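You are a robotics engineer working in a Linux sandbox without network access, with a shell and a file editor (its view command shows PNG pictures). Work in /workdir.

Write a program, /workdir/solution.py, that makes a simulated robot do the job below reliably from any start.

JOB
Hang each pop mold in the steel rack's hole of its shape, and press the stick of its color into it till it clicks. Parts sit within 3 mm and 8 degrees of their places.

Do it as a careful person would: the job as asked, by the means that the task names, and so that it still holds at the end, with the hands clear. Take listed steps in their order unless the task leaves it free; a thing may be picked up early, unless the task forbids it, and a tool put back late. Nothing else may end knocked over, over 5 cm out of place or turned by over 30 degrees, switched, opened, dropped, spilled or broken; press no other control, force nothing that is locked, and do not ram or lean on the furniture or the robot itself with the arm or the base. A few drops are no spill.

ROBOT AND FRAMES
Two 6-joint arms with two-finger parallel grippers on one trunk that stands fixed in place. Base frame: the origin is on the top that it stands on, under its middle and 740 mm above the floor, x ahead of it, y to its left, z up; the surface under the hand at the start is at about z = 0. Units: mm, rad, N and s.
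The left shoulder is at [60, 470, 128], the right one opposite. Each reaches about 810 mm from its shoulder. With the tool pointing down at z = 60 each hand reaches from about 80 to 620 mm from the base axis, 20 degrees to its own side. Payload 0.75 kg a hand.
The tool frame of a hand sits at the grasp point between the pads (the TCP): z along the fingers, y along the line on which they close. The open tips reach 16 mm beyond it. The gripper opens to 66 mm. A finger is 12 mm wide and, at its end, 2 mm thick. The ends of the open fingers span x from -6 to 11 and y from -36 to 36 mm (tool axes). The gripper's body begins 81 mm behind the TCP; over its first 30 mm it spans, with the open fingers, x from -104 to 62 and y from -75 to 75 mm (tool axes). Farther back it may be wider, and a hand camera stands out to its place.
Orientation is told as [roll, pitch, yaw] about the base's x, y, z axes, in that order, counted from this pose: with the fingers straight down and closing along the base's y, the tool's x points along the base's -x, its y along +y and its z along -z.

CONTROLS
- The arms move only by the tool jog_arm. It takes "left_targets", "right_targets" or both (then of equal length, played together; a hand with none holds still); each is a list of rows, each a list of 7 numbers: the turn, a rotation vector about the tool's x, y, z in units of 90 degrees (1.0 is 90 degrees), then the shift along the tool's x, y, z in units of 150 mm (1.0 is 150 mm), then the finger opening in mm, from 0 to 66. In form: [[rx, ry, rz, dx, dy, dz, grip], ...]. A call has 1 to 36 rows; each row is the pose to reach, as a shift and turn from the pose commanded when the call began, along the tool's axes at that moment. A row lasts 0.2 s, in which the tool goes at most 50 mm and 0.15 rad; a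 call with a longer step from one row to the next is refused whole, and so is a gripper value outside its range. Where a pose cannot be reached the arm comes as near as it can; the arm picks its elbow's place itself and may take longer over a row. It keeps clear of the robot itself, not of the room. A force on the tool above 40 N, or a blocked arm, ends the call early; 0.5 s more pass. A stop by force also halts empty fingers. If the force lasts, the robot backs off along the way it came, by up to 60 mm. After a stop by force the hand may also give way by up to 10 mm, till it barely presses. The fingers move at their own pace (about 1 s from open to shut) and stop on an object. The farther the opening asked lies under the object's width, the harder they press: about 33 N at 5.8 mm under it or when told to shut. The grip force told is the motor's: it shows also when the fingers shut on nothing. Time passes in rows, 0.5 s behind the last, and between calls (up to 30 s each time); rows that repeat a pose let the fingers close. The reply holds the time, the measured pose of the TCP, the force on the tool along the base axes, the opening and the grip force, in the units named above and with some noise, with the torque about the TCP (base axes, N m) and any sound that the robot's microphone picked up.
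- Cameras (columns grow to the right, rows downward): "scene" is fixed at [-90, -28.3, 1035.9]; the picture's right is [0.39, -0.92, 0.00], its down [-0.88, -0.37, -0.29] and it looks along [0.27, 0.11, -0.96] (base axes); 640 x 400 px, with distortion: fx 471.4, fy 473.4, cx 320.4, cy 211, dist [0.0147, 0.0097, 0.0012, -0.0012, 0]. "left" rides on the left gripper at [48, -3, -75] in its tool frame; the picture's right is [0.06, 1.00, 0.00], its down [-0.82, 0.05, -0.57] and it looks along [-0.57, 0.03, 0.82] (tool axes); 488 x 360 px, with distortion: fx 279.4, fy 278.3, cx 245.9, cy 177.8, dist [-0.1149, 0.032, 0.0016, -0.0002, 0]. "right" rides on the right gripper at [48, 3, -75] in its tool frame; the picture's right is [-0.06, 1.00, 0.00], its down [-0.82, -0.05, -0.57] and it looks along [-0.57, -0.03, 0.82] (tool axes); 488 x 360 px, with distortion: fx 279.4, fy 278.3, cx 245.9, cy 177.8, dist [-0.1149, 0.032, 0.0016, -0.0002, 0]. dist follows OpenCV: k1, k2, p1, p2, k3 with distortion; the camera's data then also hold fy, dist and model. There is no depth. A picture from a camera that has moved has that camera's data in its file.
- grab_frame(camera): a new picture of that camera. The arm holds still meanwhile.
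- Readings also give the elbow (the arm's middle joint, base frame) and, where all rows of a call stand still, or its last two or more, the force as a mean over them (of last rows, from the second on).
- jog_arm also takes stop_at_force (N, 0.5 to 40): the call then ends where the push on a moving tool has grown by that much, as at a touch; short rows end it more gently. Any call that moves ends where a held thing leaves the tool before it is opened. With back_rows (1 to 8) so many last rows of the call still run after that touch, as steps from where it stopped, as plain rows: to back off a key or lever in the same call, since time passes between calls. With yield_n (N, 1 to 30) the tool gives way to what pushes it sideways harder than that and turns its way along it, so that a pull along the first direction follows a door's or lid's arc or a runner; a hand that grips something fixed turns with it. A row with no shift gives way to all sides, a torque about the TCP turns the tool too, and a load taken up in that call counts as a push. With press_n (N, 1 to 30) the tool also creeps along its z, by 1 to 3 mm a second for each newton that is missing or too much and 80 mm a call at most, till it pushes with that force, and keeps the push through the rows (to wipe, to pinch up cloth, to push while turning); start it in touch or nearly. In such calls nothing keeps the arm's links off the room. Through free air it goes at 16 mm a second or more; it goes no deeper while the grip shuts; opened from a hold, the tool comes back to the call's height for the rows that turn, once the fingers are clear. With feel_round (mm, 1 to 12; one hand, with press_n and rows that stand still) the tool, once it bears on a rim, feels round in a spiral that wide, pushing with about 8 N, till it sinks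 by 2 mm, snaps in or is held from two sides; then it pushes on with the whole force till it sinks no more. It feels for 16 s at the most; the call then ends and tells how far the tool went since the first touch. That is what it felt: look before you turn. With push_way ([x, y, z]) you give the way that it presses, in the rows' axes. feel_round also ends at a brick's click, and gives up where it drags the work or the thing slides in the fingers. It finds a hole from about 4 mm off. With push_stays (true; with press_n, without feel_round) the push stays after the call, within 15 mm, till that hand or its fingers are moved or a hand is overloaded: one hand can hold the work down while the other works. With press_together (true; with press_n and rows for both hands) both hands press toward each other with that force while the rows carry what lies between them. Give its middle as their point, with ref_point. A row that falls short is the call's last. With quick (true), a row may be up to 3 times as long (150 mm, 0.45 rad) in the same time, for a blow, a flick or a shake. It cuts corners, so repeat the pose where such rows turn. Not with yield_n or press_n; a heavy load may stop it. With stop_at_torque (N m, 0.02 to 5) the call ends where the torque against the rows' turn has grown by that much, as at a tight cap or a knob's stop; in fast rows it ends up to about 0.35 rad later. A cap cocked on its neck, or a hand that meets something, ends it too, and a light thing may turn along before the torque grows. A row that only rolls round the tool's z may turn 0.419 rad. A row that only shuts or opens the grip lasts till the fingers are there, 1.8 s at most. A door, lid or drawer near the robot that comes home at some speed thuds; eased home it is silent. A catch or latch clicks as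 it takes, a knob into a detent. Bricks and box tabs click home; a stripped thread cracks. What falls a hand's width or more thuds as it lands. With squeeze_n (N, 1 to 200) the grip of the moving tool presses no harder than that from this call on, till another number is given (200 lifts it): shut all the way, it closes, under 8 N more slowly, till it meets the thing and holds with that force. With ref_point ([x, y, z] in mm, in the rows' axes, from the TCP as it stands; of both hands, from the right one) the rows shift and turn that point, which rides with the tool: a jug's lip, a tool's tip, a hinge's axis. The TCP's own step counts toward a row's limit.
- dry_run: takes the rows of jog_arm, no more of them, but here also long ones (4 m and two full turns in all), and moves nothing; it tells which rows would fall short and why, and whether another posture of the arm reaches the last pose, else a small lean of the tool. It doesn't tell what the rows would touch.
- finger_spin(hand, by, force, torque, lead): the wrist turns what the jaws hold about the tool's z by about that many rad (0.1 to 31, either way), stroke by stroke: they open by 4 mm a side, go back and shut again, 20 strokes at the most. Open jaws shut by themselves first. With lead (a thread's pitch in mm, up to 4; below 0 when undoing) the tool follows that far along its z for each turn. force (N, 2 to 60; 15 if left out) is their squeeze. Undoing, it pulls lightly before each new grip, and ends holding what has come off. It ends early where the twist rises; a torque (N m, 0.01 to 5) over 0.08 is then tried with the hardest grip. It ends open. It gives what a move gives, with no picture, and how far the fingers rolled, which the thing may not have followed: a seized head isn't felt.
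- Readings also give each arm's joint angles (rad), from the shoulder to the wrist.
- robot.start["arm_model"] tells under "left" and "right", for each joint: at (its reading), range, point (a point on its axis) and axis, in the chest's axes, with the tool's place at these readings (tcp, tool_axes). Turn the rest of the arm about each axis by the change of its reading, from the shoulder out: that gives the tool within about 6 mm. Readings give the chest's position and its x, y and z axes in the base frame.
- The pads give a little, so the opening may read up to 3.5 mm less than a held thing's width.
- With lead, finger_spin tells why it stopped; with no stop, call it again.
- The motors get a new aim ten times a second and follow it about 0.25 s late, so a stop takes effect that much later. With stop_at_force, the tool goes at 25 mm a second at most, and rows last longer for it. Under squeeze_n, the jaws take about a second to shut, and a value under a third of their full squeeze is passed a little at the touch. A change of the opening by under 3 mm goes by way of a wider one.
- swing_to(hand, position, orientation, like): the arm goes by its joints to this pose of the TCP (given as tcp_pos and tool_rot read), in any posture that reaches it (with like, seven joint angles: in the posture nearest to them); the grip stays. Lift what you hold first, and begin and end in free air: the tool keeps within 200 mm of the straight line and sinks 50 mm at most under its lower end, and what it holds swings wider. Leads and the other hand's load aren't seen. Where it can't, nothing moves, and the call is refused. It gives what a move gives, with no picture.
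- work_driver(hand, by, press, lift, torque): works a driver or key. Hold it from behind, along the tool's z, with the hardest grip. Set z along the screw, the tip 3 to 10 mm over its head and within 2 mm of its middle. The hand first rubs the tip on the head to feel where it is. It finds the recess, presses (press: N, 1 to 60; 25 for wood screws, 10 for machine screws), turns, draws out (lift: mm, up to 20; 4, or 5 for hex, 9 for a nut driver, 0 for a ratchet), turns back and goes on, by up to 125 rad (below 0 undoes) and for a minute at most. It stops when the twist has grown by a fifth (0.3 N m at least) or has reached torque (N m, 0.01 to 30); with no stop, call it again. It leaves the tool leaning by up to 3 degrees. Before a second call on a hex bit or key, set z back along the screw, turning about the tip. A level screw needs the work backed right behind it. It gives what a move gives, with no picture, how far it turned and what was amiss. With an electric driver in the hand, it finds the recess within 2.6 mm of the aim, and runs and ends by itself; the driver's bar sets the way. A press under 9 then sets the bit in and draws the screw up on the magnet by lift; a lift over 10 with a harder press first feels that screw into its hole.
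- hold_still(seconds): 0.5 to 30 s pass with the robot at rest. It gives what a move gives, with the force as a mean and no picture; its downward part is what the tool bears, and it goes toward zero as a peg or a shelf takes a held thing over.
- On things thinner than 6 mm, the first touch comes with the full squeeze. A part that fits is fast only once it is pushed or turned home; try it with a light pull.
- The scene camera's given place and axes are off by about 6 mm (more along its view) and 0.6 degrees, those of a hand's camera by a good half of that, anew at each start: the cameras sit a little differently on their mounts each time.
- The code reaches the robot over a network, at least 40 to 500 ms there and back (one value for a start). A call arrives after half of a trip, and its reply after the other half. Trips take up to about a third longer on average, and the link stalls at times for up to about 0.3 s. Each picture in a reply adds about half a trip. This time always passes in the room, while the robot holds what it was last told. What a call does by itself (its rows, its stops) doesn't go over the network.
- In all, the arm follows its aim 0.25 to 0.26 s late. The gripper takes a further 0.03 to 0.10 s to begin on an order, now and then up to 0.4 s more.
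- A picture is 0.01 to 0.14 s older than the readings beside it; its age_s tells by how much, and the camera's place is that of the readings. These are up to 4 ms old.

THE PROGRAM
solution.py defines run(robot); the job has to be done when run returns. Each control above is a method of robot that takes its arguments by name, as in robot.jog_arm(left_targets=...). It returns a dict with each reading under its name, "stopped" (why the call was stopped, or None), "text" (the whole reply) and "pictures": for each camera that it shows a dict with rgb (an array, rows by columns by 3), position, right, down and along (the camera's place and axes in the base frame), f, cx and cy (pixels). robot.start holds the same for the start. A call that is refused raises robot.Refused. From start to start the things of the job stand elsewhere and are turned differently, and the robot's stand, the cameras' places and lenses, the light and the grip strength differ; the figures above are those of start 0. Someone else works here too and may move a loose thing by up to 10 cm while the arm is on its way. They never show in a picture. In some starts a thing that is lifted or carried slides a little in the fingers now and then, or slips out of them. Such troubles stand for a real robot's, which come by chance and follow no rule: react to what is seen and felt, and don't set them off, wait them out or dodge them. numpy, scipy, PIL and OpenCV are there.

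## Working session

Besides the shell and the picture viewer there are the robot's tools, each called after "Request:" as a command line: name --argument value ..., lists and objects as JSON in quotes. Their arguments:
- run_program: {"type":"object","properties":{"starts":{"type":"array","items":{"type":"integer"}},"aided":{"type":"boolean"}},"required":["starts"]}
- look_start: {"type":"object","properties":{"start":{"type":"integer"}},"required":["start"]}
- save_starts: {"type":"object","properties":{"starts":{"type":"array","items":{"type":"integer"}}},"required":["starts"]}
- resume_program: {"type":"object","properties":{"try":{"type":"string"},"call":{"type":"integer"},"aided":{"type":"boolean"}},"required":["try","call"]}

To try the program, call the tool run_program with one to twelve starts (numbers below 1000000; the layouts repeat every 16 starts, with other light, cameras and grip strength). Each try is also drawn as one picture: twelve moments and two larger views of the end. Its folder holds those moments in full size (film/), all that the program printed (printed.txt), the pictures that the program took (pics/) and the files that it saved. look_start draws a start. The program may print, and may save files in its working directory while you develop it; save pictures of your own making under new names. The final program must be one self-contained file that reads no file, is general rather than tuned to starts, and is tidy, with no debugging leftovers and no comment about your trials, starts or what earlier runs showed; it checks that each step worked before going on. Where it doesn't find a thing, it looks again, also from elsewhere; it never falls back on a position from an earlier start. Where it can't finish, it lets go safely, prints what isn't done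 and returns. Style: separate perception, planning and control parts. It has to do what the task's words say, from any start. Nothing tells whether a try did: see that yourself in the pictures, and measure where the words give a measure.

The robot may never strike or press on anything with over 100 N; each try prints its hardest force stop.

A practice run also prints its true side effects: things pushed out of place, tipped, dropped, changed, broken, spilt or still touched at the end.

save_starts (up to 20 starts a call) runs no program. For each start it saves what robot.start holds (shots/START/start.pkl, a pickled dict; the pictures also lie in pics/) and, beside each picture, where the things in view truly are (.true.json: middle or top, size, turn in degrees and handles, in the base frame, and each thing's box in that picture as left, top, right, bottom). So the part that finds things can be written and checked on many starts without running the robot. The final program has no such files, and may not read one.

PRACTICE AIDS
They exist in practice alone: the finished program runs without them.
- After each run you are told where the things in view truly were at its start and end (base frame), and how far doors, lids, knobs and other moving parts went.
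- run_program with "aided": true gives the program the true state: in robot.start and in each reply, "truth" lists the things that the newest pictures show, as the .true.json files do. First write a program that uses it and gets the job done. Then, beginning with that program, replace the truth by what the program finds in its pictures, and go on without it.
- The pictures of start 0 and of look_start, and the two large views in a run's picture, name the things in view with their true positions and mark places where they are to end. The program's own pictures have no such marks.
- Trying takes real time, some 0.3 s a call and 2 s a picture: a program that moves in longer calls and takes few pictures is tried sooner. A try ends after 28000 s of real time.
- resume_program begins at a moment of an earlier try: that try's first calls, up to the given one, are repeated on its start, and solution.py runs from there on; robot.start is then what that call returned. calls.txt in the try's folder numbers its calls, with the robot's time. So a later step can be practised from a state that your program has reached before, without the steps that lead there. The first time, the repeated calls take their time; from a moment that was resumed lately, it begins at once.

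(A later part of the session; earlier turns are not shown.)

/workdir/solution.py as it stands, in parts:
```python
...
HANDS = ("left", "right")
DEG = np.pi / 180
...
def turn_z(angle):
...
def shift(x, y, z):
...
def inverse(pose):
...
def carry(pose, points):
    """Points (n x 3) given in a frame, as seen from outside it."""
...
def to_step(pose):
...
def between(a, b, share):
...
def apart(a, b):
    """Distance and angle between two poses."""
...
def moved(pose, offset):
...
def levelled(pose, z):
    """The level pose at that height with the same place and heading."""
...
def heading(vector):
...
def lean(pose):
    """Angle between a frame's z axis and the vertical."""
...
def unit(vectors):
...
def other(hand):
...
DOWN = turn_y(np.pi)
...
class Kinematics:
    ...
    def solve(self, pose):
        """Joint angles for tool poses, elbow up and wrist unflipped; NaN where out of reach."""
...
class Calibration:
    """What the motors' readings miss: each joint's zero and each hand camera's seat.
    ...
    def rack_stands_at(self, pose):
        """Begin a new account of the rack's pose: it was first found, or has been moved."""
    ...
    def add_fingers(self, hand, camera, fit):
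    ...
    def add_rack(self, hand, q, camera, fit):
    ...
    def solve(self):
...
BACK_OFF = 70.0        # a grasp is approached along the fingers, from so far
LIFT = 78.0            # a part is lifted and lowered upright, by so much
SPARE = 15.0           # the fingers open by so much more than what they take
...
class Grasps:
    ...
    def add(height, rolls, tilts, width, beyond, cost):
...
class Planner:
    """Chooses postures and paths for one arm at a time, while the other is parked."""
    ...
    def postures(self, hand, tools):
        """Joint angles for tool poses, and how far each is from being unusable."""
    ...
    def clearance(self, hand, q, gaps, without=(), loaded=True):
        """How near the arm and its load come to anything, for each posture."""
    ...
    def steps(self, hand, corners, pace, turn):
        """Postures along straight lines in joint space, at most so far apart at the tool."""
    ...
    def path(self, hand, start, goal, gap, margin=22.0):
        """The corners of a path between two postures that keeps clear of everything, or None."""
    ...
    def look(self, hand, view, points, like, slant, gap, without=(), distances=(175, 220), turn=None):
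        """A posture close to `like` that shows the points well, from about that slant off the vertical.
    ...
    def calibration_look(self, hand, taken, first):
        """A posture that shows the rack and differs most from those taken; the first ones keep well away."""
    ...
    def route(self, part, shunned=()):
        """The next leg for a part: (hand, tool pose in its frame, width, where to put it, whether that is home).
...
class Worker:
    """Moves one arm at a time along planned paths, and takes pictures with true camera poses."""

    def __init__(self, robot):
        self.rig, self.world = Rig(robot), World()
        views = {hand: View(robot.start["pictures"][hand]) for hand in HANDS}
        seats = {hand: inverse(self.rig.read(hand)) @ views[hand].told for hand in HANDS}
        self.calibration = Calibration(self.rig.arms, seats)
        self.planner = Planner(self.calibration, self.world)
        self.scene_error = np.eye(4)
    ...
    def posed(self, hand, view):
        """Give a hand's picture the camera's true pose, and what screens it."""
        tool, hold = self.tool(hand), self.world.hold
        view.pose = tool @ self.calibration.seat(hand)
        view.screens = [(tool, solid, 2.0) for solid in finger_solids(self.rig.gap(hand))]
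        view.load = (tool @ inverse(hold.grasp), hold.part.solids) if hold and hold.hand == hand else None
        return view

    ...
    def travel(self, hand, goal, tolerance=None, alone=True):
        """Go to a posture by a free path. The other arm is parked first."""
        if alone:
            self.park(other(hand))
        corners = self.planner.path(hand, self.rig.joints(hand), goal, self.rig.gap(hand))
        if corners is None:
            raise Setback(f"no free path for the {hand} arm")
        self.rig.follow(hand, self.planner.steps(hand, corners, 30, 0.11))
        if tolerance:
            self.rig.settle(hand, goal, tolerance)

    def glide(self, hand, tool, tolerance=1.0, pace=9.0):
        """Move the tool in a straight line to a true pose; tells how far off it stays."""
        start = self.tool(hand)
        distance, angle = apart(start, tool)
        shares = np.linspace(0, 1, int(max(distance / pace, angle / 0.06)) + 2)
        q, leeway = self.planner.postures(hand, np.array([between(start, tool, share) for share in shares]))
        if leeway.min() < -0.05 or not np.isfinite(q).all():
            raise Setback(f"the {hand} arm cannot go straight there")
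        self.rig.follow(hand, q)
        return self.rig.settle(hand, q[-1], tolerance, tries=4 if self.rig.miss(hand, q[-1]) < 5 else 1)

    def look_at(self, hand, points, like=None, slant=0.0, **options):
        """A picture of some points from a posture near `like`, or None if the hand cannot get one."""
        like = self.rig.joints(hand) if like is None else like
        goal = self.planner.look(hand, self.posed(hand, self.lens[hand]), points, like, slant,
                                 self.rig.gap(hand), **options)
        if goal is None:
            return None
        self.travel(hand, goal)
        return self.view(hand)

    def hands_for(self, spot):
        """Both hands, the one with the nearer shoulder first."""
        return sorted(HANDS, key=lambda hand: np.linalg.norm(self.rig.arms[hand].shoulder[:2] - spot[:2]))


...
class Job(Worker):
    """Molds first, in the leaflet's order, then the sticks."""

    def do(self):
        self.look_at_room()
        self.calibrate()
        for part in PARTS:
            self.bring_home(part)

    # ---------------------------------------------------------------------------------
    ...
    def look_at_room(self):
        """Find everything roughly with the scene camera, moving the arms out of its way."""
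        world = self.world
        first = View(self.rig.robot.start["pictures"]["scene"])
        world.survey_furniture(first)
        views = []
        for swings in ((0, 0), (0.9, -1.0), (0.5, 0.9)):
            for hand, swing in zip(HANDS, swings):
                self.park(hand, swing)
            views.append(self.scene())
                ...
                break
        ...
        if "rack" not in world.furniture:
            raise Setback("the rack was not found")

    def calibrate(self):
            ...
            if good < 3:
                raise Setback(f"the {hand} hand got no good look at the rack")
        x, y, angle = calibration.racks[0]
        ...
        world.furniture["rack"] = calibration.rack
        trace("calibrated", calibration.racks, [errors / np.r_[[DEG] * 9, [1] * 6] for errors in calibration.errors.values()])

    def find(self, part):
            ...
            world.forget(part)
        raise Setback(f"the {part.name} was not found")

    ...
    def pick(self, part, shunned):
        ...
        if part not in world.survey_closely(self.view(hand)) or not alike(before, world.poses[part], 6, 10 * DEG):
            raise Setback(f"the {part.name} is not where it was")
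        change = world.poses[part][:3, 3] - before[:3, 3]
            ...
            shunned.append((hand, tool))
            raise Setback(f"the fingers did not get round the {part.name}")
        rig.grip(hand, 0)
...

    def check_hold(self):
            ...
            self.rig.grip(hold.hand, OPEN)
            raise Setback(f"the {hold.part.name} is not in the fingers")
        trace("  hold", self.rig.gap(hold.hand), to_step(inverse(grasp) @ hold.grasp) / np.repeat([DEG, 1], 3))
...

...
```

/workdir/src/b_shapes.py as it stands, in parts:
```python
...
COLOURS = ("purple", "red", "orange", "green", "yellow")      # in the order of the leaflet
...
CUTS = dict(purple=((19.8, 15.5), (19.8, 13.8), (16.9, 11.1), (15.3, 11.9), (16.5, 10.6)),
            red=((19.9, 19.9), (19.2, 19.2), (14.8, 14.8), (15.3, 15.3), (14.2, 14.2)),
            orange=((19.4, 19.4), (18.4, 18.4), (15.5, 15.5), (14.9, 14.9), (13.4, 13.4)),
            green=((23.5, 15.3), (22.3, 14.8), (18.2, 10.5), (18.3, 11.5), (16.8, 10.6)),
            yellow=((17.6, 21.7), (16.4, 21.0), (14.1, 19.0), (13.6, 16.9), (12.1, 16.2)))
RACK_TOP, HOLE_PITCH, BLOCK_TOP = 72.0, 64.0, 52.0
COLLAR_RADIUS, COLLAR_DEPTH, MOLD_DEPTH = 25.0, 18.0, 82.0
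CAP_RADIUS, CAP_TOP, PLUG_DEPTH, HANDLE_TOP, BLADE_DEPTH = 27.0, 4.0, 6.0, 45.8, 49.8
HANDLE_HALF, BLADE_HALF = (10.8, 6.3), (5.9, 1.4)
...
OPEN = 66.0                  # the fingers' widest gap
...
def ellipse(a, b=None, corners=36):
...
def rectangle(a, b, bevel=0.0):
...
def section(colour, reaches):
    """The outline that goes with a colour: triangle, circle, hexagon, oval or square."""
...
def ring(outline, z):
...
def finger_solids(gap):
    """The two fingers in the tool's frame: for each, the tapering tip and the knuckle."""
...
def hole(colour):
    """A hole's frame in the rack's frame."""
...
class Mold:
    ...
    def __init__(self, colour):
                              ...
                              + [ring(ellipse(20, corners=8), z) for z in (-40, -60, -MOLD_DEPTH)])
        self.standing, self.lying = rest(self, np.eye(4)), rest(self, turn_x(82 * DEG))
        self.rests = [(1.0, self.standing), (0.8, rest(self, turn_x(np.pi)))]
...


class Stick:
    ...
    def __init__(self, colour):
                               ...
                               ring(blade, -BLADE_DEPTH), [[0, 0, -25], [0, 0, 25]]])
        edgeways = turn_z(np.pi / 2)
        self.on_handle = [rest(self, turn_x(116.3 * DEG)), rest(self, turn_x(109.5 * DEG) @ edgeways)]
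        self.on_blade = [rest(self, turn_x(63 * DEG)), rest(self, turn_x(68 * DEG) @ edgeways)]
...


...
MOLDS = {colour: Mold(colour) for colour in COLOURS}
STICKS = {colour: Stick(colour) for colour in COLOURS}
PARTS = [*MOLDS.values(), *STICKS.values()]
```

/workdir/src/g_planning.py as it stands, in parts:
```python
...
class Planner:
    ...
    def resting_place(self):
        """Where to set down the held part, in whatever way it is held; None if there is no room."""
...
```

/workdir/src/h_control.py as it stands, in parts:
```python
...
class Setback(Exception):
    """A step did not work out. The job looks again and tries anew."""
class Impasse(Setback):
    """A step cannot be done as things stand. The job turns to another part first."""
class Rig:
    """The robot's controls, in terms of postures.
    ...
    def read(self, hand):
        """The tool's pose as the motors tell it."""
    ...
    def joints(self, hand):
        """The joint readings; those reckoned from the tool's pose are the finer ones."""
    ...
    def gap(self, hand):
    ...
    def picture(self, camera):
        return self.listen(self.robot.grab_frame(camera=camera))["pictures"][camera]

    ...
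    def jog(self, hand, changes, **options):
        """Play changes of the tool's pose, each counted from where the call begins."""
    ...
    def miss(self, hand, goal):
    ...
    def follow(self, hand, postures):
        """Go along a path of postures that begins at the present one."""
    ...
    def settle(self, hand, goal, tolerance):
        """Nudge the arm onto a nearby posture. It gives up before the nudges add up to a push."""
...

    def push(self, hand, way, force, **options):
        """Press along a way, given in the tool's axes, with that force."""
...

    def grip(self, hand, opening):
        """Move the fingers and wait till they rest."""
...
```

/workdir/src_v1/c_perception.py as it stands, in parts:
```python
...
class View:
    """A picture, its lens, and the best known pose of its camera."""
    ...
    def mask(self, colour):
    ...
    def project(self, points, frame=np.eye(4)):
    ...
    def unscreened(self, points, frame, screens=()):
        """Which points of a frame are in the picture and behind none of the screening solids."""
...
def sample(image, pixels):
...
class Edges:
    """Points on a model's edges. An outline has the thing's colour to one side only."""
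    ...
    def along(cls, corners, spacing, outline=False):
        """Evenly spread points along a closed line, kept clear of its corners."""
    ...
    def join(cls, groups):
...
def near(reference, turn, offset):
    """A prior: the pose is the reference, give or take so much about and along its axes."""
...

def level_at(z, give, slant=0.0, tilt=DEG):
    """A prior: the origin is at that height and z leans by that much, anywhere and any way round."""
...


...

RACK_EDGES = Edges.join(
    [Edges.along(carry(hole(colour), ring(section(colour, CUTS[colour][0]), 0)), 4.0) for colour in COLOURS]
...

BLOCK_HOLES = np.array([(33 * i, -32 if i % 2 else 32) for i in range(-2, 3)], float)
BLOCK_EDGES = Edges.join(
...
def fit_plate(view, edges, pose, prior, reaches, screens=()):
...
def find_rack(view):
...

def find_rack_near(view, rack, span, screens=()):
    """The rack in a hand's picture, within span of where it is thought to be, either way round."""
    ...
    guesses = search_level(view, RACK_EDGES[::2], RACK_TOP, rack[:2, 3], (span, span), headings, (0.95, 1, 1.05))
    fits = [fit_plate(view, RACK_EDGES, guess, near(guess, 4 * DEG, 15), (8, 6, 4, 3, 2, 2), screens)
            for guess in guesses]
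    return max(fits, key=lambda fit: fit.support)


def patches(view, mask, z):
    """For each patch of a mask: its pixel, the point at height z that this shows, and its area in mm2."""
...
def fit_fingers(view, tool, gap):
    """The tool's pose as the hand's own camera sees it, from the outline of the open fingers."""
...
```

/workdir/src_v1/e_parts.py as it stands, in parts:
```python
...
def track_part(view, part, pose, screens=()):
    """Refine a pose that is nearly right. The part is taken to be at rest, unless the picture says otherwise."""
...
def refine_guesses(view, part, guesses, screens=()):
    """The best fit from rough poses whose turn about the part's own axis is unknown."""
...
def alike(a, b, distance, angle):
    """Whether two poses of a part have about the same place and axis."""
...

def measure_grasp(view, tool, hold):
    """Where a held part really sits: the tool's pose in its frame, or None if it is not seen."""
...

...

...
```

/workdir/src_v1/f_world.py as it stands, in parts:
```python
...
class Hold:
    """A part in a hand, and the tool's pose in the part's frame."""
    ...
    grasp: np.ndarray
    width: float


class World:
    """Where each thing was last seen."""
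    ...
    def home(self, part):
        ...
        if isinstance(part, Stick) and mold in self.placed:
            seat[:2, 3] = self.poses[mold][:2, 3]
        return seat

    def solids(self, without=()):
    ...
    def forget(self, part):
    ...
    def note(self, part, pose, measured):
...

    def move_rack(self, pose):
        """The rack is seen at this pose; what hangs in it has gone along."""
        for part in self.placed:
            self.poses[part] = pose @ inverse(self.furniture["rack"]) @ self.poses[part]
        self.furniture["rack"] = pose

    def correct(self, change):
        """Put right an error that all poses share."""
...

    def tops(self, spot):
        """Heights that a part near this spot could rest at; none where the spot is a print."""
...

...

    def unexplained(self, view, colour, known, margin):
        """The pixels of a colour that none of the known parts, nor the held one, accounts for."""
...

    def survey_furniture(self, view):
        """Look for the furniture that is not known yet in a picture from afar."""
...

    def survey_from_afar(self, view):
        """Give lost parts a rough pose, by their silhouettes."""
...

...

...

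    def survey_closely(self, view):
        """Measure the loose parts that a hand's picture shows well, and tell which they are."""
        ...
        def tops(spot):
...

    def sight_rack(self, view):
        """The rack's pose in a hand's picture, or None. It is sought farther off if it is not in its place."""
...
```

```bash
cd /workdir && cat > dev/ed.py <<'E'
def sub(f,a,b):
    f='/workdir/src/'+f if '/' not in f else f
    s=open(f).read(); assert s.count(a)==1,(f,s.count(a),a); open(f,'w').write(s.replace(a,b))
def cut(f,a,b,new):
    f='/workdir/src/'+f if '/' not in f else f
    s=open(f).read(); assert s.count(a)==1,(f,s.count(a),a); i=s.index(a); j=s.index(b,i) if b else len(s); open(f,'w').write(s[:i]+new+s[j:])
E
cd dev && python3 - <<'E'
from ed import *
sub('e_parts.py','''def measure_grasp(view, tool, hold):''','''def bears_out(view, part, pose, screens=()):
    """Whether a picture has the part's colour where a pose puts it, as far as that is in sight."""
    points = part.hull * (0.8, 0.8, 0.9)
    pixels = view.project(points[view.unscreened(points, pose, screens)], pose)
    return len(pixels) < 3 or sample(view.mask(part.colour).astype(np.float32), pixels[None]).mean() > 0.55


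def measure_grasp(view, tool, hold):''')
sub('c_perception.py','''def find_rack_near(view, rack, span, screens=()):''','''def find_filled_rack(view, rack, colours):
    """The rack from afar, not far from where it was, by its edges and the molds that hang in it; or None."""
    seats = np.array([hole(colour)[:3, 3] for colour in colours])
    edges = RACK_EDGES[np.linalg.norm(RACK_EDGES.points[:, None] - seats, axis=2).min(1) > 30]
    masks = [cv2.blur(view.mask(colour).astype(np.float32), (9, 9)) for colour in colours]

    def molds_seen(pose):
        pixels = view.project(seats + (0, 0, COLLAR_DEPTH), pose)
        return sum(sample(mask, pixel[None, None])[0, 0] for mask, pixel in zip(masks, pixels))

    guesses = [shift(*spot[:2], RACK_TOP) @ turn_z(heading(rack[:3, 0]) + turn * DEG) @ shift(*-seat)
               for colour, seat in zip(colours, seats)
               for _, spot, _ in patches(view, view.mask(colour), RACK_TOP + COLLAR_DEPTH)
               if np.linalg.norm(spot - carry(rack, seat[None])) < 200 for turn in range(-45, 46, 2)]
    fits = [fit_plate(view, edges, guess, near(guess, (DEG, DEG, 2 * DEG), 5), (4, 3, 2, 1.5))
            for guess in sorted(guesses, key=molds_seen, reverse=True)[:100]]
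    fit = max(fits, key=lambda trial: trial.quality + molds_seen(trial.pose) / len(colours), default=None)
    if fit is None or fit.quality < 0.4 or molds_seen(fit.pose) < 0.5 * len(colours):
        return None
    return levelled(fit.pose, RACK_TOP)


def find_rack_near(view, rack, span):''')
sub('c_perception.py','''    fits = [fit_plate(view, RACK_EDGES, guess, near(guess, 4 * DEG, 15), (8, 6, 4, 3, 2, 2), screens)
            for guess in guesses]
''','''    fits = [fit_plate(view, RACK_EDGES, guess, near(guess, 4 * DEG, 15), (8, 6, 4, 3, 2, 2)) for guess in guesses]
''')
cut('c_perception.py','RACK_EDGES = Edges.join(','BLOCK_HOLES','''HOLE_EDGES = {colour: Edges.along(carry(hole(colour), ring(section(colour, CUTS[colour][0]), 0)), 4.0)
              for colour in COLOURS}
RACK_EDGES = Edges.join([*HOLE_EDGES.values(), Edges.along(ring(rectangle(170, 40), 0), 8.0)])

''')
sub('c_perception.py','''def level_at(z, give''','''def scattered(pose):
    """A pose, and six more a little to its sides."""
    return [pose] + [moved(pose, offset) for offset in ring(ellipse(7, corners=6), 0)]


def level_at(z, give''')
f='f_world.py'
sub(f,'''            seat[:2, 3] = self.poses[mold][:2, 3]
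        return seat
''','''            seat[:3, 3] = self.poses[mold][:3, 3]
        return seat

    def seated(self, part):
        """Whether a part is roughly at its home."""
        return part in self.poses and alike(self.poses[part], self.home(part), 12, 14 * DEG)

    def misfit(self, part):
        """How far a part is from home: sideways, upwards, in lean and in turn."""
        offset, sector = inverse(self.home(part)) @ self.poses[part], 2 * np.pi / part.symmetry
        turn = (heading(offset[:3, 0]) + sector / 2) % sector - sector / 2
        return np.abs([np.hypot(*offset[:2, 3]), offset[2, 3], lean(offset), turn])
''')
cut(f,'    def move_rack(self, pose):','    def tops(self, spot):','''    def move_rack(self, pose):
        """The rack is seen at this pose; what hangs in it has gone along."""
        for part in [part for part in PARTS if self.seated(part)]:
            self.poses[part] = pose @ inverse(self.furniture["rack"]) @ self.poses[part]
        self.furniture["rack"] = pose

''')
cut(f,'    def survey_furniture(self, view):','    def survey_from_afar','''    def survey_furniture(self, view, known=()):
        """Look for the furniture in a picture from afar, except what is known; tells what it found."""
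        finders = dict(rack=find_rack, block=find_block, leaflet=find_leaflet, carton=find_carton)
        found = {name: pose for name, find in finders.items() if name not in known and (pose := find(view)) is not None}
        self.furniture.update(found)
        return set(found)

    def rack_from_afar(self, view):
        """The rack's pose in a picture from afar, or None."""
        colours = [colour for colour in COLOURS if self.seated(MOLDS[colour])]
        return find_filled_rack(view, self.furniture["rack"], colours) if colours else find_rack(view)

''')
cut(f,'    def sight_rack(self, view):',None,'''    def sight_hole(self, view, colour):
        """Measure the rack in a close look at one of its holes; tells whether that hole is there, and open."""
        rack = self.furniture["rack"]
        screens = self.screens(rack[:3, 3], ["rack"])
        fit = fit_plate(view, RACK_EDGES, rack, near(rack, 0.4 * DEG, (2, 2, 1)), (6, 4, 3, 2, 2), screens)
        if fit.quality < 0.7:
            fits = [fit_plate(view, RACK_EDGES, start, near(start, (0.4 * DEG, 0.4 * DEG, 2 * DEG), (6, 6, 1)),
                              (10, 6, 4, 3, 2, 2), screens) for start in scattered(rack)]
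            fit = max([fit, *fits], key=lambda trial: trial.support)
        rim = fit_plate(view, HOLE_EDGES[colour], fit.pose, near(fit.pose, 0.05 * DEG, 0.3), (2,), screens)
        if min(fit.quality, rim.quality) < 0.5 or fit.support < 22:
            return False
        self.move_rack(levelled(fit.pose, fit.pose[2, 3]))
        return True

    def sight_seated(self, view, part):
        """Measure a part that should be at its home; tells whether it is about there."""
        pose = self.poses[part]
        screens = self.screens(pose[:3, 3], [part])
        fit = track_part(view, part, pose, screens)
        if fit.quality < 0.65:
            fit = max(fit, refine_guesses(view, part, scattered(pose), screens), key=lambda trial: trial.support)
        if fit.quality < 0.52 or not alike(fit.pose, pose, 16, 16 * DEG):
            return False
        drift = (fit.pose - pose)[:3, 3] * (1, 1, 0)
        if part in self.placed and np.linalg.norm(drift) > 3:
            self.move_rack(moved(self.furniture["rack"], drift))
        self.note(part, fit.pose, measured=True)
        return True
''')
sub('b_shapes.py','''        self.standing, self.lying =''','''        self.crown = self.hull[:24]          # what shows when it is home
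        self.standing, self.lying =''')
sub('b_shapes.py','''        edgeways = turn_z(np.pi / 2)
''','''        self.crown = self.hull[:16]          # what shows when it is home
        edgeways = turn_z(np.pi / 2)
''')
E
cd .. && cat > src/i_job.py <<'E'


# =====================================================================================
# Control: looking and moving with the room in mind
# =====================================================================================

def trace(*words):
    pass


class Worker:
    """Moves one arm at a time along planned paths, and takes pictures with true camera poses."""

    SWINGS = ((0, 0), (0.9, -1.0), (0.5, 0.9))      # ways to park the arms, which hide different spots

    def __init__(self, robot):
        self.rig, self.world = Rig(robot), World()
        self.lenses = {hand: View(robot.start["pictures"][hand]) for hand in HANDS}
        seats = {hand: inverse(self.rig.read(hand)) @ self.lenses[hand].told for hand in HANDS}
        self.calibration = Calibration(self.rig.arms, seats)
        self.planner = Planner(self.calibration, self.world, self.rig.allows)
        self.scene_error = np.eye(4)
        for hand, view in self.lenses.items():
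            fit = fit_fingers(view, self.rig.read(hand), self.rig.gap(hand))
            if fit.quality > 0.5:
                self.calibration.add_fingers(hand, view.pose, fit)

    def tool(self, hand):
        return self.calibration.tool(hand, self.rig.joints(hand))

    def hands_for(self, spot):
        """Both hands, the one with the nearer shoulder first."""
        return sorted(HANDS, key=lambda hand: np.linalg.norm(self.rig.arms[hand].shoulder[:2] - spot[:2]))

    def posed(self, hand, view):
        """Give a hand's picture the camera's true pose, and what screens it."""
        tool, hold = self.tool(hand), self.world.hold
        view.pose = tool @ self.calibration.seat(hand)
        view.screens = [(tool, solid, 2.0) for solid in finger_solids(self.rig.gap(hand))]
        view.load = (tool @ inverse(hold.grasp), hold.part.solids) if hold and hold.hand == hand else None
        return view

    def view(self, hand):
        return self.posed(hand, View(self.rig.picture(hand)))

    def scene_views(self):
        """Pictures of the whole table, each with the arms parked in another way."""
        for swings in self.SWINGS:
            for hand, swing in zip(HANDS, swings):
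                self.park(hand, swing)
            view = View(self.rig.picture("scene"))
            view.pose = self.scene_error @ view.told
            yield view

    def look_at(self, hand, points, slant, like=None, **options):
        """A picture of some points from a posture near `like`, or None if the hand cannot get one."""
        like = self.rig.joints(hand) if like is None else like
        goal = self.planner.look(hand, self.posed(hand, self.lenses[hand]), points, like, slant * DEG,
                                 self.rig.gap(hand), **options)
        if goal is None:
            return None
        self.travel(hand, goal)
        return self.view(hand)

    def park(self, hand, swing=0.0):
        arm = self.rig.arms[hand]
        tool = shift(*arm.shoulder) @ turn_z(-arm.side * swing) @ shift(210, -20 * arm.side, 190) @ DOWN
        goal = self.calibration.joints(hand, tool)
        if self.rig.miss(hand, goal) > 30:
            self.travel(hand, goal, alone=False)

    def travel(self, hand, goal, alone=True):
        """Go to a posture by a free path. The other arm is parked first."""
        if alone:
            self.park(other(hand))
        corners = self.planner.path(hand, self.rig.joints(hand), goal, self.rig.gap(hand))
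        if corners is None:
            raise Setback(f"there is no free path for the {hand} arm")
        try:
            self.rig.follow(hand, self.planner.steps(hand, corners, 30, 0.1))
        except Setback:
            self.planner.caution = min(self.planner.caution + 6, 18)
            raise

    def travel_to(self, hand, tool):
        """Go to a true tool pose by a free path."""
        goal = self.calibration.joints(hand, tool)
        if not np.isfinite(goal).all():
            raise Setback(f"the {hand} arm does not reach so far")
        self.travel(hand, goal)
        self.rig.settle(hand, goal, 3)

    def glide(self, hand, tool):
        """Move the tool in a straight line to a true pose; gives the posture for that pose."""
        start = self.tool(hand)
        distance, angle = apart(start, tool)
        shares = np.linspace(0, 1, int(max(distance / 9, angle / 0.06)) + 2)
        q, leeway = self.planner.postures(hand, np.array([between(start, tool, share) for share in shares]))
        if leeway.min() < -0.08:
            raise Setback(f"the {hand} arm cannot go straight there")
        self.rig.follow(hand, q)
        return q[-1]

    def advance(self, hand, tool, tolerance):
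        """Glide a short way and settle; tells whether nothing was in the way."""
        way = unit(tool[:3, 3] - self.tool(hand)[:3, 3])
        goal = self.glide(hand, tool)
        first = (tool - self.tool(hand))[:3, 3] @ way
        if (tool - self.tool(hand))[:3, 3] @ way < 7:
            self.rig.settle(hand, goal, tolerance)
        trace("    adv", first, (self.tool(hand) - tool)[:3, 3], self.rig.miss(hand, goal))
        return (tool - self.tool(hand))[:3, 3] @ way < 3.5

    def withdraw(self, hand, width):
        """Open the fingers a little, draw them back, and open them wide."""
        self.rig.grip(hand, width + SPARE)
        self.glide(hand, self.tool(hand) @ shift(0, 0, -BACK_OFF))
        self.rig.grip(hand, OPEN)


# =====================================================================================
# The job: finding things
# =====================================================================================

class Finder(Worker):
    """Keeps the world up to date by taking the right pictures."""

    def get_to_know_room(self):
        """Find the furniture, calibrate on the rack, and then find the parts roughly."""
        world, found = self.world, set()
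        world.survey_furniture(View(self.rig.robot.start["pictures"]["scene"]))
        for view in self.scene_views():
            found |= world.survey_furniture(view, found)
            if {"rack", "block", "leaflet"} <= found:
                break
        if "rack" not in world.furniture:
            raise Setback("the rack was not found")
        self.calibration.rack_stands_at(world.furniture["rack"])
        for hand in self.hands_for(world.furniture["rack"][:3, 3]):
            self.calibrate(hand)
        self.align_scene()
        for view in self.scene_views():
            world.survey_from_afar(view)
            if len(world.poses) == len(PARTS):
                break
        trace("room", {name: pose[:2, 3] for name, pose in world.furniture.items()}, self.scene_error[:3, 3],
              {part.name: (pose[:3, 3], round(lean(pose) / DEG)) for part, pose in world.poses.items()})

    def calibrate(self, hand):
        """Show the rack to a hand from several postures, and solve for what the readings miss."""
        calibration, taken, good, misses = self.calibration, [], 0, 0
        while good < 7 and len(taken) < 14:
            goal = self.planner.calibration_look(hand, taken, first=good < 2)
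            if goal is None:
                break
            taken.append(goal)
            try:
                self.travel(hand, goal)
            except Setback:
                continue
            view, rack = self.view(hand), calibration.rack
            fit = fit_plate(view, RACK_EDGES, rack, near(rack, 2 * DEG, 10), (8, 6, 4, 3, 2, 2))
            if good < 2 or fit.quality < 0.75:
                fit = find_rack_near(view, rack, 60 if good < 2 else 120)
            trace("cal", hand, fit.count, fit.quality, to_step(inverse(rack) @ fit.pose) / np.repeat([DEG, 1], 3))
            if fit.quality < 0.7 or fit.support < 70:
                misses += 1
                if misses % 2 == 0 and self.refind_rack():
                    calibration.rack_stands_at(self.world.furniture["rack"])
                continue
            if good and np.linalg.norm(fit.pose[:2, 3] - rack[:2, 3]) > (12 if good >= 3 else 25):
                calibration.rack_stands_at(fit.pose)
            calibration.add_rack(hand, self.rig.joints(hand), view.pose, fit)
            calibration.solve()
            self.world.furniture["rack"] = calibration.rack
            good += 1
        trace("calibrated", calibration.rack[:3, 3], calibration.errors[hand] / np.r_[[DEG] * 9, [1] * 6])
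        if good < 3:
            raise Setback(f"the {hand} hand got no good look at the rack")

    def align_scene(self):
        """Put the scene camera's pose right, by where it shows the rack."""
        rack = self.calibration.rack
        seen = next((pose for pose in map(find_rack, self.scene_views()) if pose is not None), rack)
        if np.all(np.array(apart(seen, rack)) < (35, 4 * DEG)):
            self.scene_error = rack @ inverse(seen)
        self.world.furniture["rack"] = seen
        self.world.furniture = {name: self.scene_error @ pose for name, pose in self.world.furniture.items()}

    def refind_rack(self):
        """Look for the rack from afar; tells whether it has been moved."""
        pose = next((pose for pose in map(self.world.rack_from_afar, self.scene_views()) if pose is not None), None)
        trace("refind rack", None if pose is None else apart(pose, self.world.furniture["rack"]))
        if pose is None or np.all(np.array(apart(pose, self.world.furniture["rack"])) < (6, 2.5 * DEG)):
            return False
        self.world.move_rack(pose)
        return True

    def find(self, part):
        """Measure a loose part from close by. It is sought all over the table if it is not where it was."""
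        world = self.world
        last = world.poses[part][:3, 3] if part in world.poses else world.furniture["rack"][:3, 3]
        if part in world.poses and self.examine(part):
            return
        for view in itertools.chain(self.scene_views(), self.sweep(last)):
            for _ in range(3):
                world.survey_from_afar(view)
                if part in world.poses and self.examine(part):
                    return
        raise Impasse(f"the {part.name} was not found")

    def sweep(self, start):
        """Pictures from high above spots all over the table, beginning near one."""
        spots = np.array(list(itertools.product(range(-20, 520, 160), range(-450, 451, 180), [20.0])))
        for spot in sorted(spots, key=lambda spot: np.linalg.norm(spot - start)):
            for hand in self.hands_for(spot):
                view = self.look_at(hand, ring(ellipse(60, corners=8), 0) + spot, 10, distances=(260, 320))
                if view is not None:
                    yield view
                    break

    def examine(self, part):
        """Look closely where a part is thought to be; tells whether it was seen, there or nearby."""
        world, pose = self.world, self.world.poses[part]
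        upright_stick = isinstance(part, Stick) and lean(pose) < 30 * DEG
        for hand, slant in itertools.product(self.hands_for(pose[:3, 3]), (35 if upright_stick else 5, 25)):
            view = self.look_at(hand, carry(pose, part.hull), slant, without=[part])
            if view is not None:
                if part in world.survey_closely(view):
                    trace("found", part.name, hand, world.poses[part][:3, 3], round(lean(world.poses[part]) / DEG))
                    return True
                if part not in world.poses or not world.unexplained(view, part.colour, [], 0).any():
                    break
        trace("not found", part.name, pose[:3, 3])
        world.dead_ends.append((part, pose[:3, 3]))
        world.forget(part)
        return False

    def inspect(self, part, hands):
        """Look closely at a part that should be home; tells whether it is about there."""
        for _ in range(2):
            for hand, slant in itertools.product(hands, (15, 30) if isinstance(part, Mold) else (28, 40)):
                view = self.look_at(hand, carry(self.world.poses[part], part.crown), slant, without=[part])
                if view is not None and self.world.sight_seated(view, part):
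                    trace("seated", part.name, hand, self.world.misfit(part) / (1, 1, DEG, DEG))
                    return True
            trace("not seated", part.name)
            if not self.refind_rack():
                break
        return False

    def sight_home(self, part, hand, hover):
        """With a part in hand, measure its hole or its mold from near the pose that the hand will hover at."""
        world, mold = self.world, MOLDS[part.colour]
        options = dict(like=self.calibration.joints(hand, hover), turn=moved(hover, -hover[:3, 3]))
        for slant in (15, 32):
            before = world.home(part)
            if part is mold:
                points = carry(world.furniture["rack"], HOLE_EDGES[part.colour].points)
                view = self.look_at(hand, points, slant, without=["rack"], **options)
                seen = view is not None and world.sight_hole(view, part.colour)
            else:
                view = self.look_at(hand, carry(world.poses[mold], mold.crown), slant, without=[mold], **options)
                seen = view is not None and world.sight_seated(view, mold)
            trace("  home seen", seen, (world.home(part) - before)[:3, 3])
            if seen:
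                return
        self.refind_rack()
        raise Setback(f"the place for the {part.name} is not where it was")


# =====================================================================================
# The job: bringing the parts home
# =====================================================================================

class Job(Finder):
    """Molds first, in the leaflet's order, then the sticks."""

    ROUNDS, TRIES = 3, 10
    HOME_WITHIN = (6, 3, 5 * DEG, 8 * DEG)
    MISHAPS = (Setback, ValueError, cv2.error)

    def __init__(self, robot):
        super().__init__(robot)
        self.clicked = set()         # sticks that were heard to click
        self.hands = {}              # part -> both hands, the one that put it home first
        self.reasons = {}            # part -> what last went wrong with it

    def do(self):
        world = self.world
        self.get_to_know_room()
        for _ in range(self.ROUNDS):
            for part in [*MOLDS.values(), *PARTS]:
                if part not in world.placed and (isinstance(part, Mold) or MOLDS[part.colour] in world.placed):
                    self.bring_home(part)
            for colour in COLOURS:
                top = STICKS[colour] if STICKS[colour] in world.placed else MOLDS[colour]
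                if top in world.placed and not self.attempt(top, self.confirm, top):
                    world.placed.discard(top)
            if len(world.placed) == len(PARTS):
                break
            world.dead_ends.clear()

    def attempt(self, part, step, *arguments):
        """Do a step and give what it gives; if it goes wrong, note why and give None."""
        try:
            return step(*arguments)
        except self.MISHAPS as mishap:
            trace("SETBACK", part and part.name, repr(mishap))
            self.reasons[part] = mishap
            return None

    def bring_home(self, part):
        """Take and put a part until it is seen to be home, or there is no way on."""
        shunned, clicks = [], self.rig.clicks
        self.planner.caution = 0
        for _ in range(self.TRIES):
            done = self.attempt(part, self.next_move, part, shunned)
            if done:
                self.world.placed.add(part)
                return
            if done is None:
                self.attempt(None, self.recover)
            if isinstance(part, Stick) and self.rig.clicks > clicks:
                self.clicked.add(part)
            if done is None and isinstance(self.reasons[part], Impasse):
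                break
        self.free_hands()

    def next_move(self, part, shunned):
        """Tells whether a part is home; if it is not, moves it one leg nearer."""
        world = self.world
        if world.hold is None:
            in_rack = world.seated(part) and self.inspect(part, self.hands_to_see(part))
            if in_rack and self.is_home(part):
                return True
            if part in self.clicked:
                raise Impasse(f"the {part.name} has clicked, but was not seen in its place")
            if not in_rack:
                self.find(part)
                if self.is_home(part):
                    return True
            self.pick(part, shunned)
        if world.hold is not None:
            self.put(shunned)
        return False

    def hands_to_see(self, part):
        return self.hands.get(part) or self.hands_for(self.world.home(part)[:3, 3])

    def is_home(self, part):
        return (self.world.misfit(part) < self.HOME_WITHIN).all() and (isinstance(part, Mold) or part in self.clicked)

    def confirm(self, part):
        return self.inspect(part, self.hands_to_see(part)) and self.is_home(part)

    # ---------------------------------------------------------------------------------
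    # Taking

    def pick(self, part, shunned):
        """Grasp a part and lift it. A stick that already sits in its mold is pressed instead."""
        world, rig = self.world, self.rig
        leg = self.planner.route(part, shunned)
        if leg is None:
            raise Impasse(f"there is no way to take the {part.name}")
        hand, tool = leg.hand, leg.start @ leg.grasp
        trace("pick", part.name, hand, "slant", round(180 - lean(tool) / DEG), "tilt", round(180 - lean(leg.grasp) / DEG),
              leg.width, "to", leg.place[:3, 3], round(lean(leg.place) / DEG), leg.home)
        shunned.append((hand, tool))
        self.travel_to(hand, tool @ shift(0, 0, -BACK_OFF))
        tool = moved(tool, self.last_look(hand, part))
        rig.grip(hand, leg.width + SPARE)
        try:
            self.reach_round(hand, part, tool)
            hold = self.close_on(leg, part)
        except Setback:
            self.withdraw(hand, leg.width)
            raise
        shunned.pop()
        in_mold = isinstance(part, Stick) and leg.home and (world.misfit(part)[:3] < (4, 5, 5 * DEG)).all()
        world.forget(part)
        world.hold = hold
        if in_mold:
            place = moved(leg.place, (tool @ inverse(leg.grasp) - leg.place)[:3, 3])
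            self.glide(hand, place @ hold.grasp)
            self.press(place)
            self.release(leg.place)
        else:
            self.glide(hand, moved(tool, (0, 0, LIFT)))
            self.check_hold()

    def last_look(self, hand, part):
        """See that a part is still in front of the fingers, and tell by how much to correct its place."""
        world, view, before = self.world, self.view(hand), self.world.poses[part]
        if world.seated(part):
            world.sight_seated(view, part)
        elif part not in world.survey_closely(view) and not bears_out(view, part, before):
            raise Setback(f"the {part.name} is not where it was")
        if part not in world.poses or not alike(before, world.poses[part], 7, 12 * DEG):
            raise Setback(f"the {part.name} has moved")
        trace("  last look", to_step(inverse(before) @ world.poses[part]) / np.repeat([DEG, 1], 3))
        return (world.poses[part] - before)[:3, 3]

    def reach_round(self, hand, part, tool):
        """Bring the open fingers round a part, with one more look just before."""
        free = self.advance(hand, tool @ shift(0, 0, -26), 1.5)
        pose = self.world.poses[part]
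        if not bears_out(self.view(hand), part, pose, self.world.screens(pose[:3, 3], [part])):
            raise Setback(f"the {part.name} is no longer in front of the fingers")
        if not (free and self.advance(hand, tool @ shift(0, 0, -12), 2.5) and self.advance(hand, tool, 1.0)):
            raise Setback(f"the fingers did not get round the {part.name}")

    def close_on(self, leg, part):
        """Shut the fingers. Their gap tells whether they hold the part, and across which of its sides."""
        self.rig.grip(leg.hand, 0)
        trace("  gripped", self.rig.gap(leg.hand))
        sides = [(leg.width, leg.grasp)]
        for halves in (HANDLE_HALF, BLADE_HALF):
            if leg.width / 2 in halves:
                sides.append((2 * sum(halves) - leg.width, turn_z(np.pi / 2) @ leg.grasp))
        for width, grasp in sides:
            if -4.5 < self.rig.gap(leg.hand) - width < (3 if isinstance(part, Stick) else 4):
                return Hold(leg.hand, part, grasp, width)
        raise Setback(f"the fingers did not close on the {part.name}")

    def check_hold(self):
        """Measure how the part sits in the fingers, or find that it has left them."""
        world, hold = self.world, self.world.hold
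        tool, view = self.tool(hold.hand), self.view(hold.hand)
        view.load = None
        pose, empty = tool @ inverse(hold.grasp), self.rig.gap(hold.hand) < min(hold.width - 5, 6)
        grasp = None if empty else measure_grasp(view, tool, hold)
        trace("  hold", self.rig.gap(hold.hand), None if grasp is None else to_step(inverse(grasp) @ hold.grasp) / np.repeat([DEG, 1], 3))
        if grasp is not None:
            hold.grasp = grasp
        elif empty or not bears_out(view, hold.part, pose):
            if self.rig.gap(hold.hand) > 6:
                self.lay_down()
                raise Setback(f"the {hold.part.name} sat askew in the fingers")
            home = world.home(hold.part)
            below = moved(hold.part.rests[0][1], (*pose[:2, 3], 0))
            world.note(hold.part, home if np.linalg.norm((pose - home)[:2, 3]) < 15 else below, measured=False)
            world.hold = None
            self.rig.grip(hold.hand, OPEN)
            raise Setback(f"the {hold.part.name} is not in the fingers")

    # ---------------------------------------------------------------------------------
    # Putting

    def put(self, shunned):
        """Put the held part home, or down where it can be taken in a better way."""
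        world, hold = self.world, self.world.hold
        hand, part = hold.hand, hold.part
        leg = self.planner.route(part, shunned) if hold.refusals < 2 else None
        if leg is None:
            self.lay_down()
            return
        place = leg.place
        trace("put", part.name, place[:3, 3], leg.home)
        if leg.home:
            twist = inverse(world.home(part)) @ place
            self.sight_home(part, hand, moved(place @ hold.grasp, (0, 0, LIFT)))
            place = world.home(part) @ twist
        self.travel_to(hand, moved(place @ hold.grasp, (0, 0, LIFT)))
        self.check_hold()
        if not np.all(np.array(apart(leg.grasp, hold.grasp)) < (12, 10 * DEG)):
            raise Setback(f"the {part.name} has slid in the fingers")
        if not leg.home:
            self.set_down(place)
            return
        self.hands[part] = [hand, other(hand)]
        if isinstance(part, Mold):
            self.lower(place, ((70, 0.9), (57, 1.5), (42, 1.5), (27, 1.2), (13, 1.0), (0.5, 1.0)))
        else:
            self.lower(place, ((56, 1.5), (42, 2.5), (27, 2.0), (13, 1.2), (7.5, 0.5)))
            self.glide(hand, moved(place @ hold.grasp, (0, 0, 2)))
            self.press(place)
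        self.release(place)

    def lower(self, place, stations):
        """Lower the held part to heights above a place, each within a tolerance. It is lifted again if it meets anything."""
        hold = self.world.hold
        for height, tolerance in stations:
            if not self.advance(hold.hand, moved(place @ hold.grasp, (0, 0, height)), tolerance):
                hold.refusals += 1
                self.glide(hold.hand, moved(place @ hold.grasp, (0, 0, LIFT)))
                raise Setback(f"the {hold.part.name} met something on its way down")

    def set_down(self, place):
        """Lower the held part till it touches the table, and let go."""
        hold = self.world.hold
        self.lower(place, ((50, 4), (30, 2.5)))
        for height, tolerance in ((14, 2.0), (0.5, 1.2)):
            if not self.advance(hold.hand, moved(place @ hold.grasp, (0, 0, height)), tolerance):
                self.rig.push(hold.hand, 1)
                break
        self.release(place)

    def lay_down(self):
        """Set the held part down anywhere there is room."""
        hold, place = self.world.hold, self.planner.resting_place()
        trace("lay down", hold.part.name, None if place is None else place[:3, 3])
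        if place is None:
            raise Impasse(f"there is no room to set down the {hold.part.name}")
        self.travel_to(hold.hand, moved(place @ hold.grasp, (0, 0, LIFT)))
        self.set_down(place)

    def press(self, place):
        """Press the held stick into its mold, harder and harder till it clicks; then ease off."""
        rig, hold, clicks = self.rig, self.world.hold, self.rig.clicks

        def height():
            return (self.tool(hold.hand) - place @ hold.grasp)[2, 3]

        trace("  pre-press", (self.tool(hold.hand) - place @ hold.grasp)[:3, 3], rig.state[f"{hold.hand}_contact_force"])
        for force in (8, 13, 19, 26):
            on_rim = force > 8 and height() > PLUG_DEPTH - 2
            rig.push(hold.hand, force, **(dict(feel_round=4) if on_rim else {}))
            trace("  press", force, on_rim, (self.tool(hold.hand) - place @ hold.grasp)[:3, 3], rig.state[f"{hold.hand}_contact_force"], rig.state.get("heard"), rig.state["stopped"])
            if rig.clicks > clicks or height() < -6:
                break
        rig.push(hold.hand, 1)
        trace("  eased", (self.tool(hold.hand) - place @ hold.grasp)[:3, 3], rig.state[f"{hold.hand}_contact_force"])

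    def release(self, place):
        hold, self.world.hold = self.world.hold, None
        self.world.note(hold.part, place, measured=True)
        self.withdraw(hold.hand, hold.width)

    # ---------------------------------------------------------------------------------
    # When something has gone wrong

    def recover(self):
        """Raise a hand that is still low, see whether it holds what it held, and open an empty one."""
        for hand in HANDS:
            tool, hold = self.tool(hand), self.world.hold
            holding = hold is not None and hold.hand == hand
            if holding:
                self.rig.grip(hand, 0)
                lowest = carry(tool @ inverse(hold.grasp), hold.part.hull)[:, 2].min()
                if lowest < LIFT - 15:
                    self.glide(hand, moved(tool, (0, 0, LIFT - lowest)))
                self.check_hold()
            else:
                if self.planner.clearance(hand, self.rig.joints(hand)[None], self.rig.gap(hand))[0] < 8:
                    self.glide(hand, tool @ shift(0, 0, -40))
                self.rig.grip(hand, OPEN)

    def free_hands(self):
        """Set down what is held, if anything."""
        for _ in range(3):
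            if self.world.hold is not None:
                self.attempt(None, self.lay_down)
            if self.world.hold is not None:
                self.attempt(None, self.recover)

    def wind_up(self):
        """Leave the hands empty and clear of the work, and print what is not done."""
        self.free_hands()
        for hand in HANDS:
            self.attempt(None, self.park, hand)
        for part in PARTS:
            if part not in self.world.placed:
                reason = f" ({self.reasons[part]})" if part in self.reasons else ""
                print(f"Not done: the {part.name} was not seen in its place{reason}.")


def run(robot):
    job = Job(robot)
    try:
        job.do()
    except Job.MISHAPS as mishap:
        print(f"Stopped early: {mishap}.")
    finally:
        job.wind_up()
E
cd dev && python3 - <<'E'
from ed import *
sub('f_world.py','''    width: float

''','''    width: float
    refusals: int = 0        # how often it did not go down into its place

''')
cut('h_control.py','    def push(self','    def grip(','''    def push(self, hand, force, **options):
        """Press straight down with that force."""
        self.jog(hand, [np.eye(4)] * 7, press_n=force, push_way=(-self.read(hand)[2, :3]).tolist(), **options)

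''')
E
cat > dbg.py <<'E'


# ---- dev only
import pickle, time, traceback
np.set_printoptions(precision=1, suppress=True, linewidth=250)
LOG = []
JOB = []
VIEWS = []
TRUTH = {}
def trace(*words):
    with open('say.txt', 'a') as f:
        print(len(LOG), *[round(float(w), 2) if isinstance(w, float) else w for w in words], file=f)
        if words[0] == 'SETBACK' and not words[2].startswith(('Setback', 'Impasse')): print(traceback.format_exc(), file=f)
class Tap:
    def __init__(s, robot): s.r = robot; s.start = robot.start; s.Refused = robot.Refused
    def __getattr__(s, name):
        def call(**k):
            r = getattr(s.r, name)(**k)
            e = dict(r); pics = e.pop('pictures', None)
            if name != 'grab_frame': e.pop('truth', None)
            for t in r.get('truth', []): TRUTH[t['name']] = t
            LOG.append((name, k, e))
            if r.get('heard') or r.get('stopped'): trace('HEARD/STOP', r.get('heard'), r.get('stopped'))
            if name == 'jog_arm' and 'out of reach' in r['text']: trace('REACH', [l for l in r['text'].split('\n') if 'out of reach' in l])
            if name == 'dry_run' and 'every row' not in r['text']: trace('dry', r['text'][:170])
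            if name == 'grab_frame' and JOB:
                job = JOB[0]; w = job.world; hand = k['camera']; p = pics[hand]
                tool = None if hand == 'scene' else job.tool(hand)
                VIEWS.append(dict(n=len(LOG), hand=hand, p=p, tool=tool, gap=None if tool is None else job.rig.gap(hand),
                      pose=job.scene_error @ View(p).told if tool is None else tool @ job.calibration.seat(hand), furniture=dict(w.furniture),
                      poses={q.name: x for q, x in w.poses.items()}, measured=[q.name for q in w.measured], placed=[q.name for q in w.placed],
                      hold=w.hold and (w.hold.hand, w.hold.part.name, w.hold.grasp, w.hold.width)))
            return r
        return call
_init = Worker.__init__
def _logged_init(self, robot):
    _init(self, robot); JOB.append(self)
Worker.__init__ = _logged_init
_run = run
def run(robot):
    t0 = time.time()
    try:
        _run(Tap(robot))
        robot = JOB[0].rig.picture('scene')
    except Exception:
        trace(traceback.format_exc()); print(traceback.format_exc()[-600:])
    finally:
        c = JOB[0].calibration
        pickle.dump(dict(log=LOG, views=VIEWS, errors=c.errors, seats=c.seats, truth=TRUTH, start={k: v for k, v in JOB[0].rig.robot.start.items()}), open('log.pkl', 'wb'))
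        trace('real', round(time.time() - t0), 'cpu', round(time.process_time()), 'sim', JOB[0].rig.state['time'], 'placed', len(JOB[0].world.placed))
E
cd .. && python3 dev/build.py dbg.py && python3 -c "import ast;ast.parse(open('solution.py').read())" && python3 -m pyflakes solution.py 2>/dev/null | head
```

```text
(no output)
```

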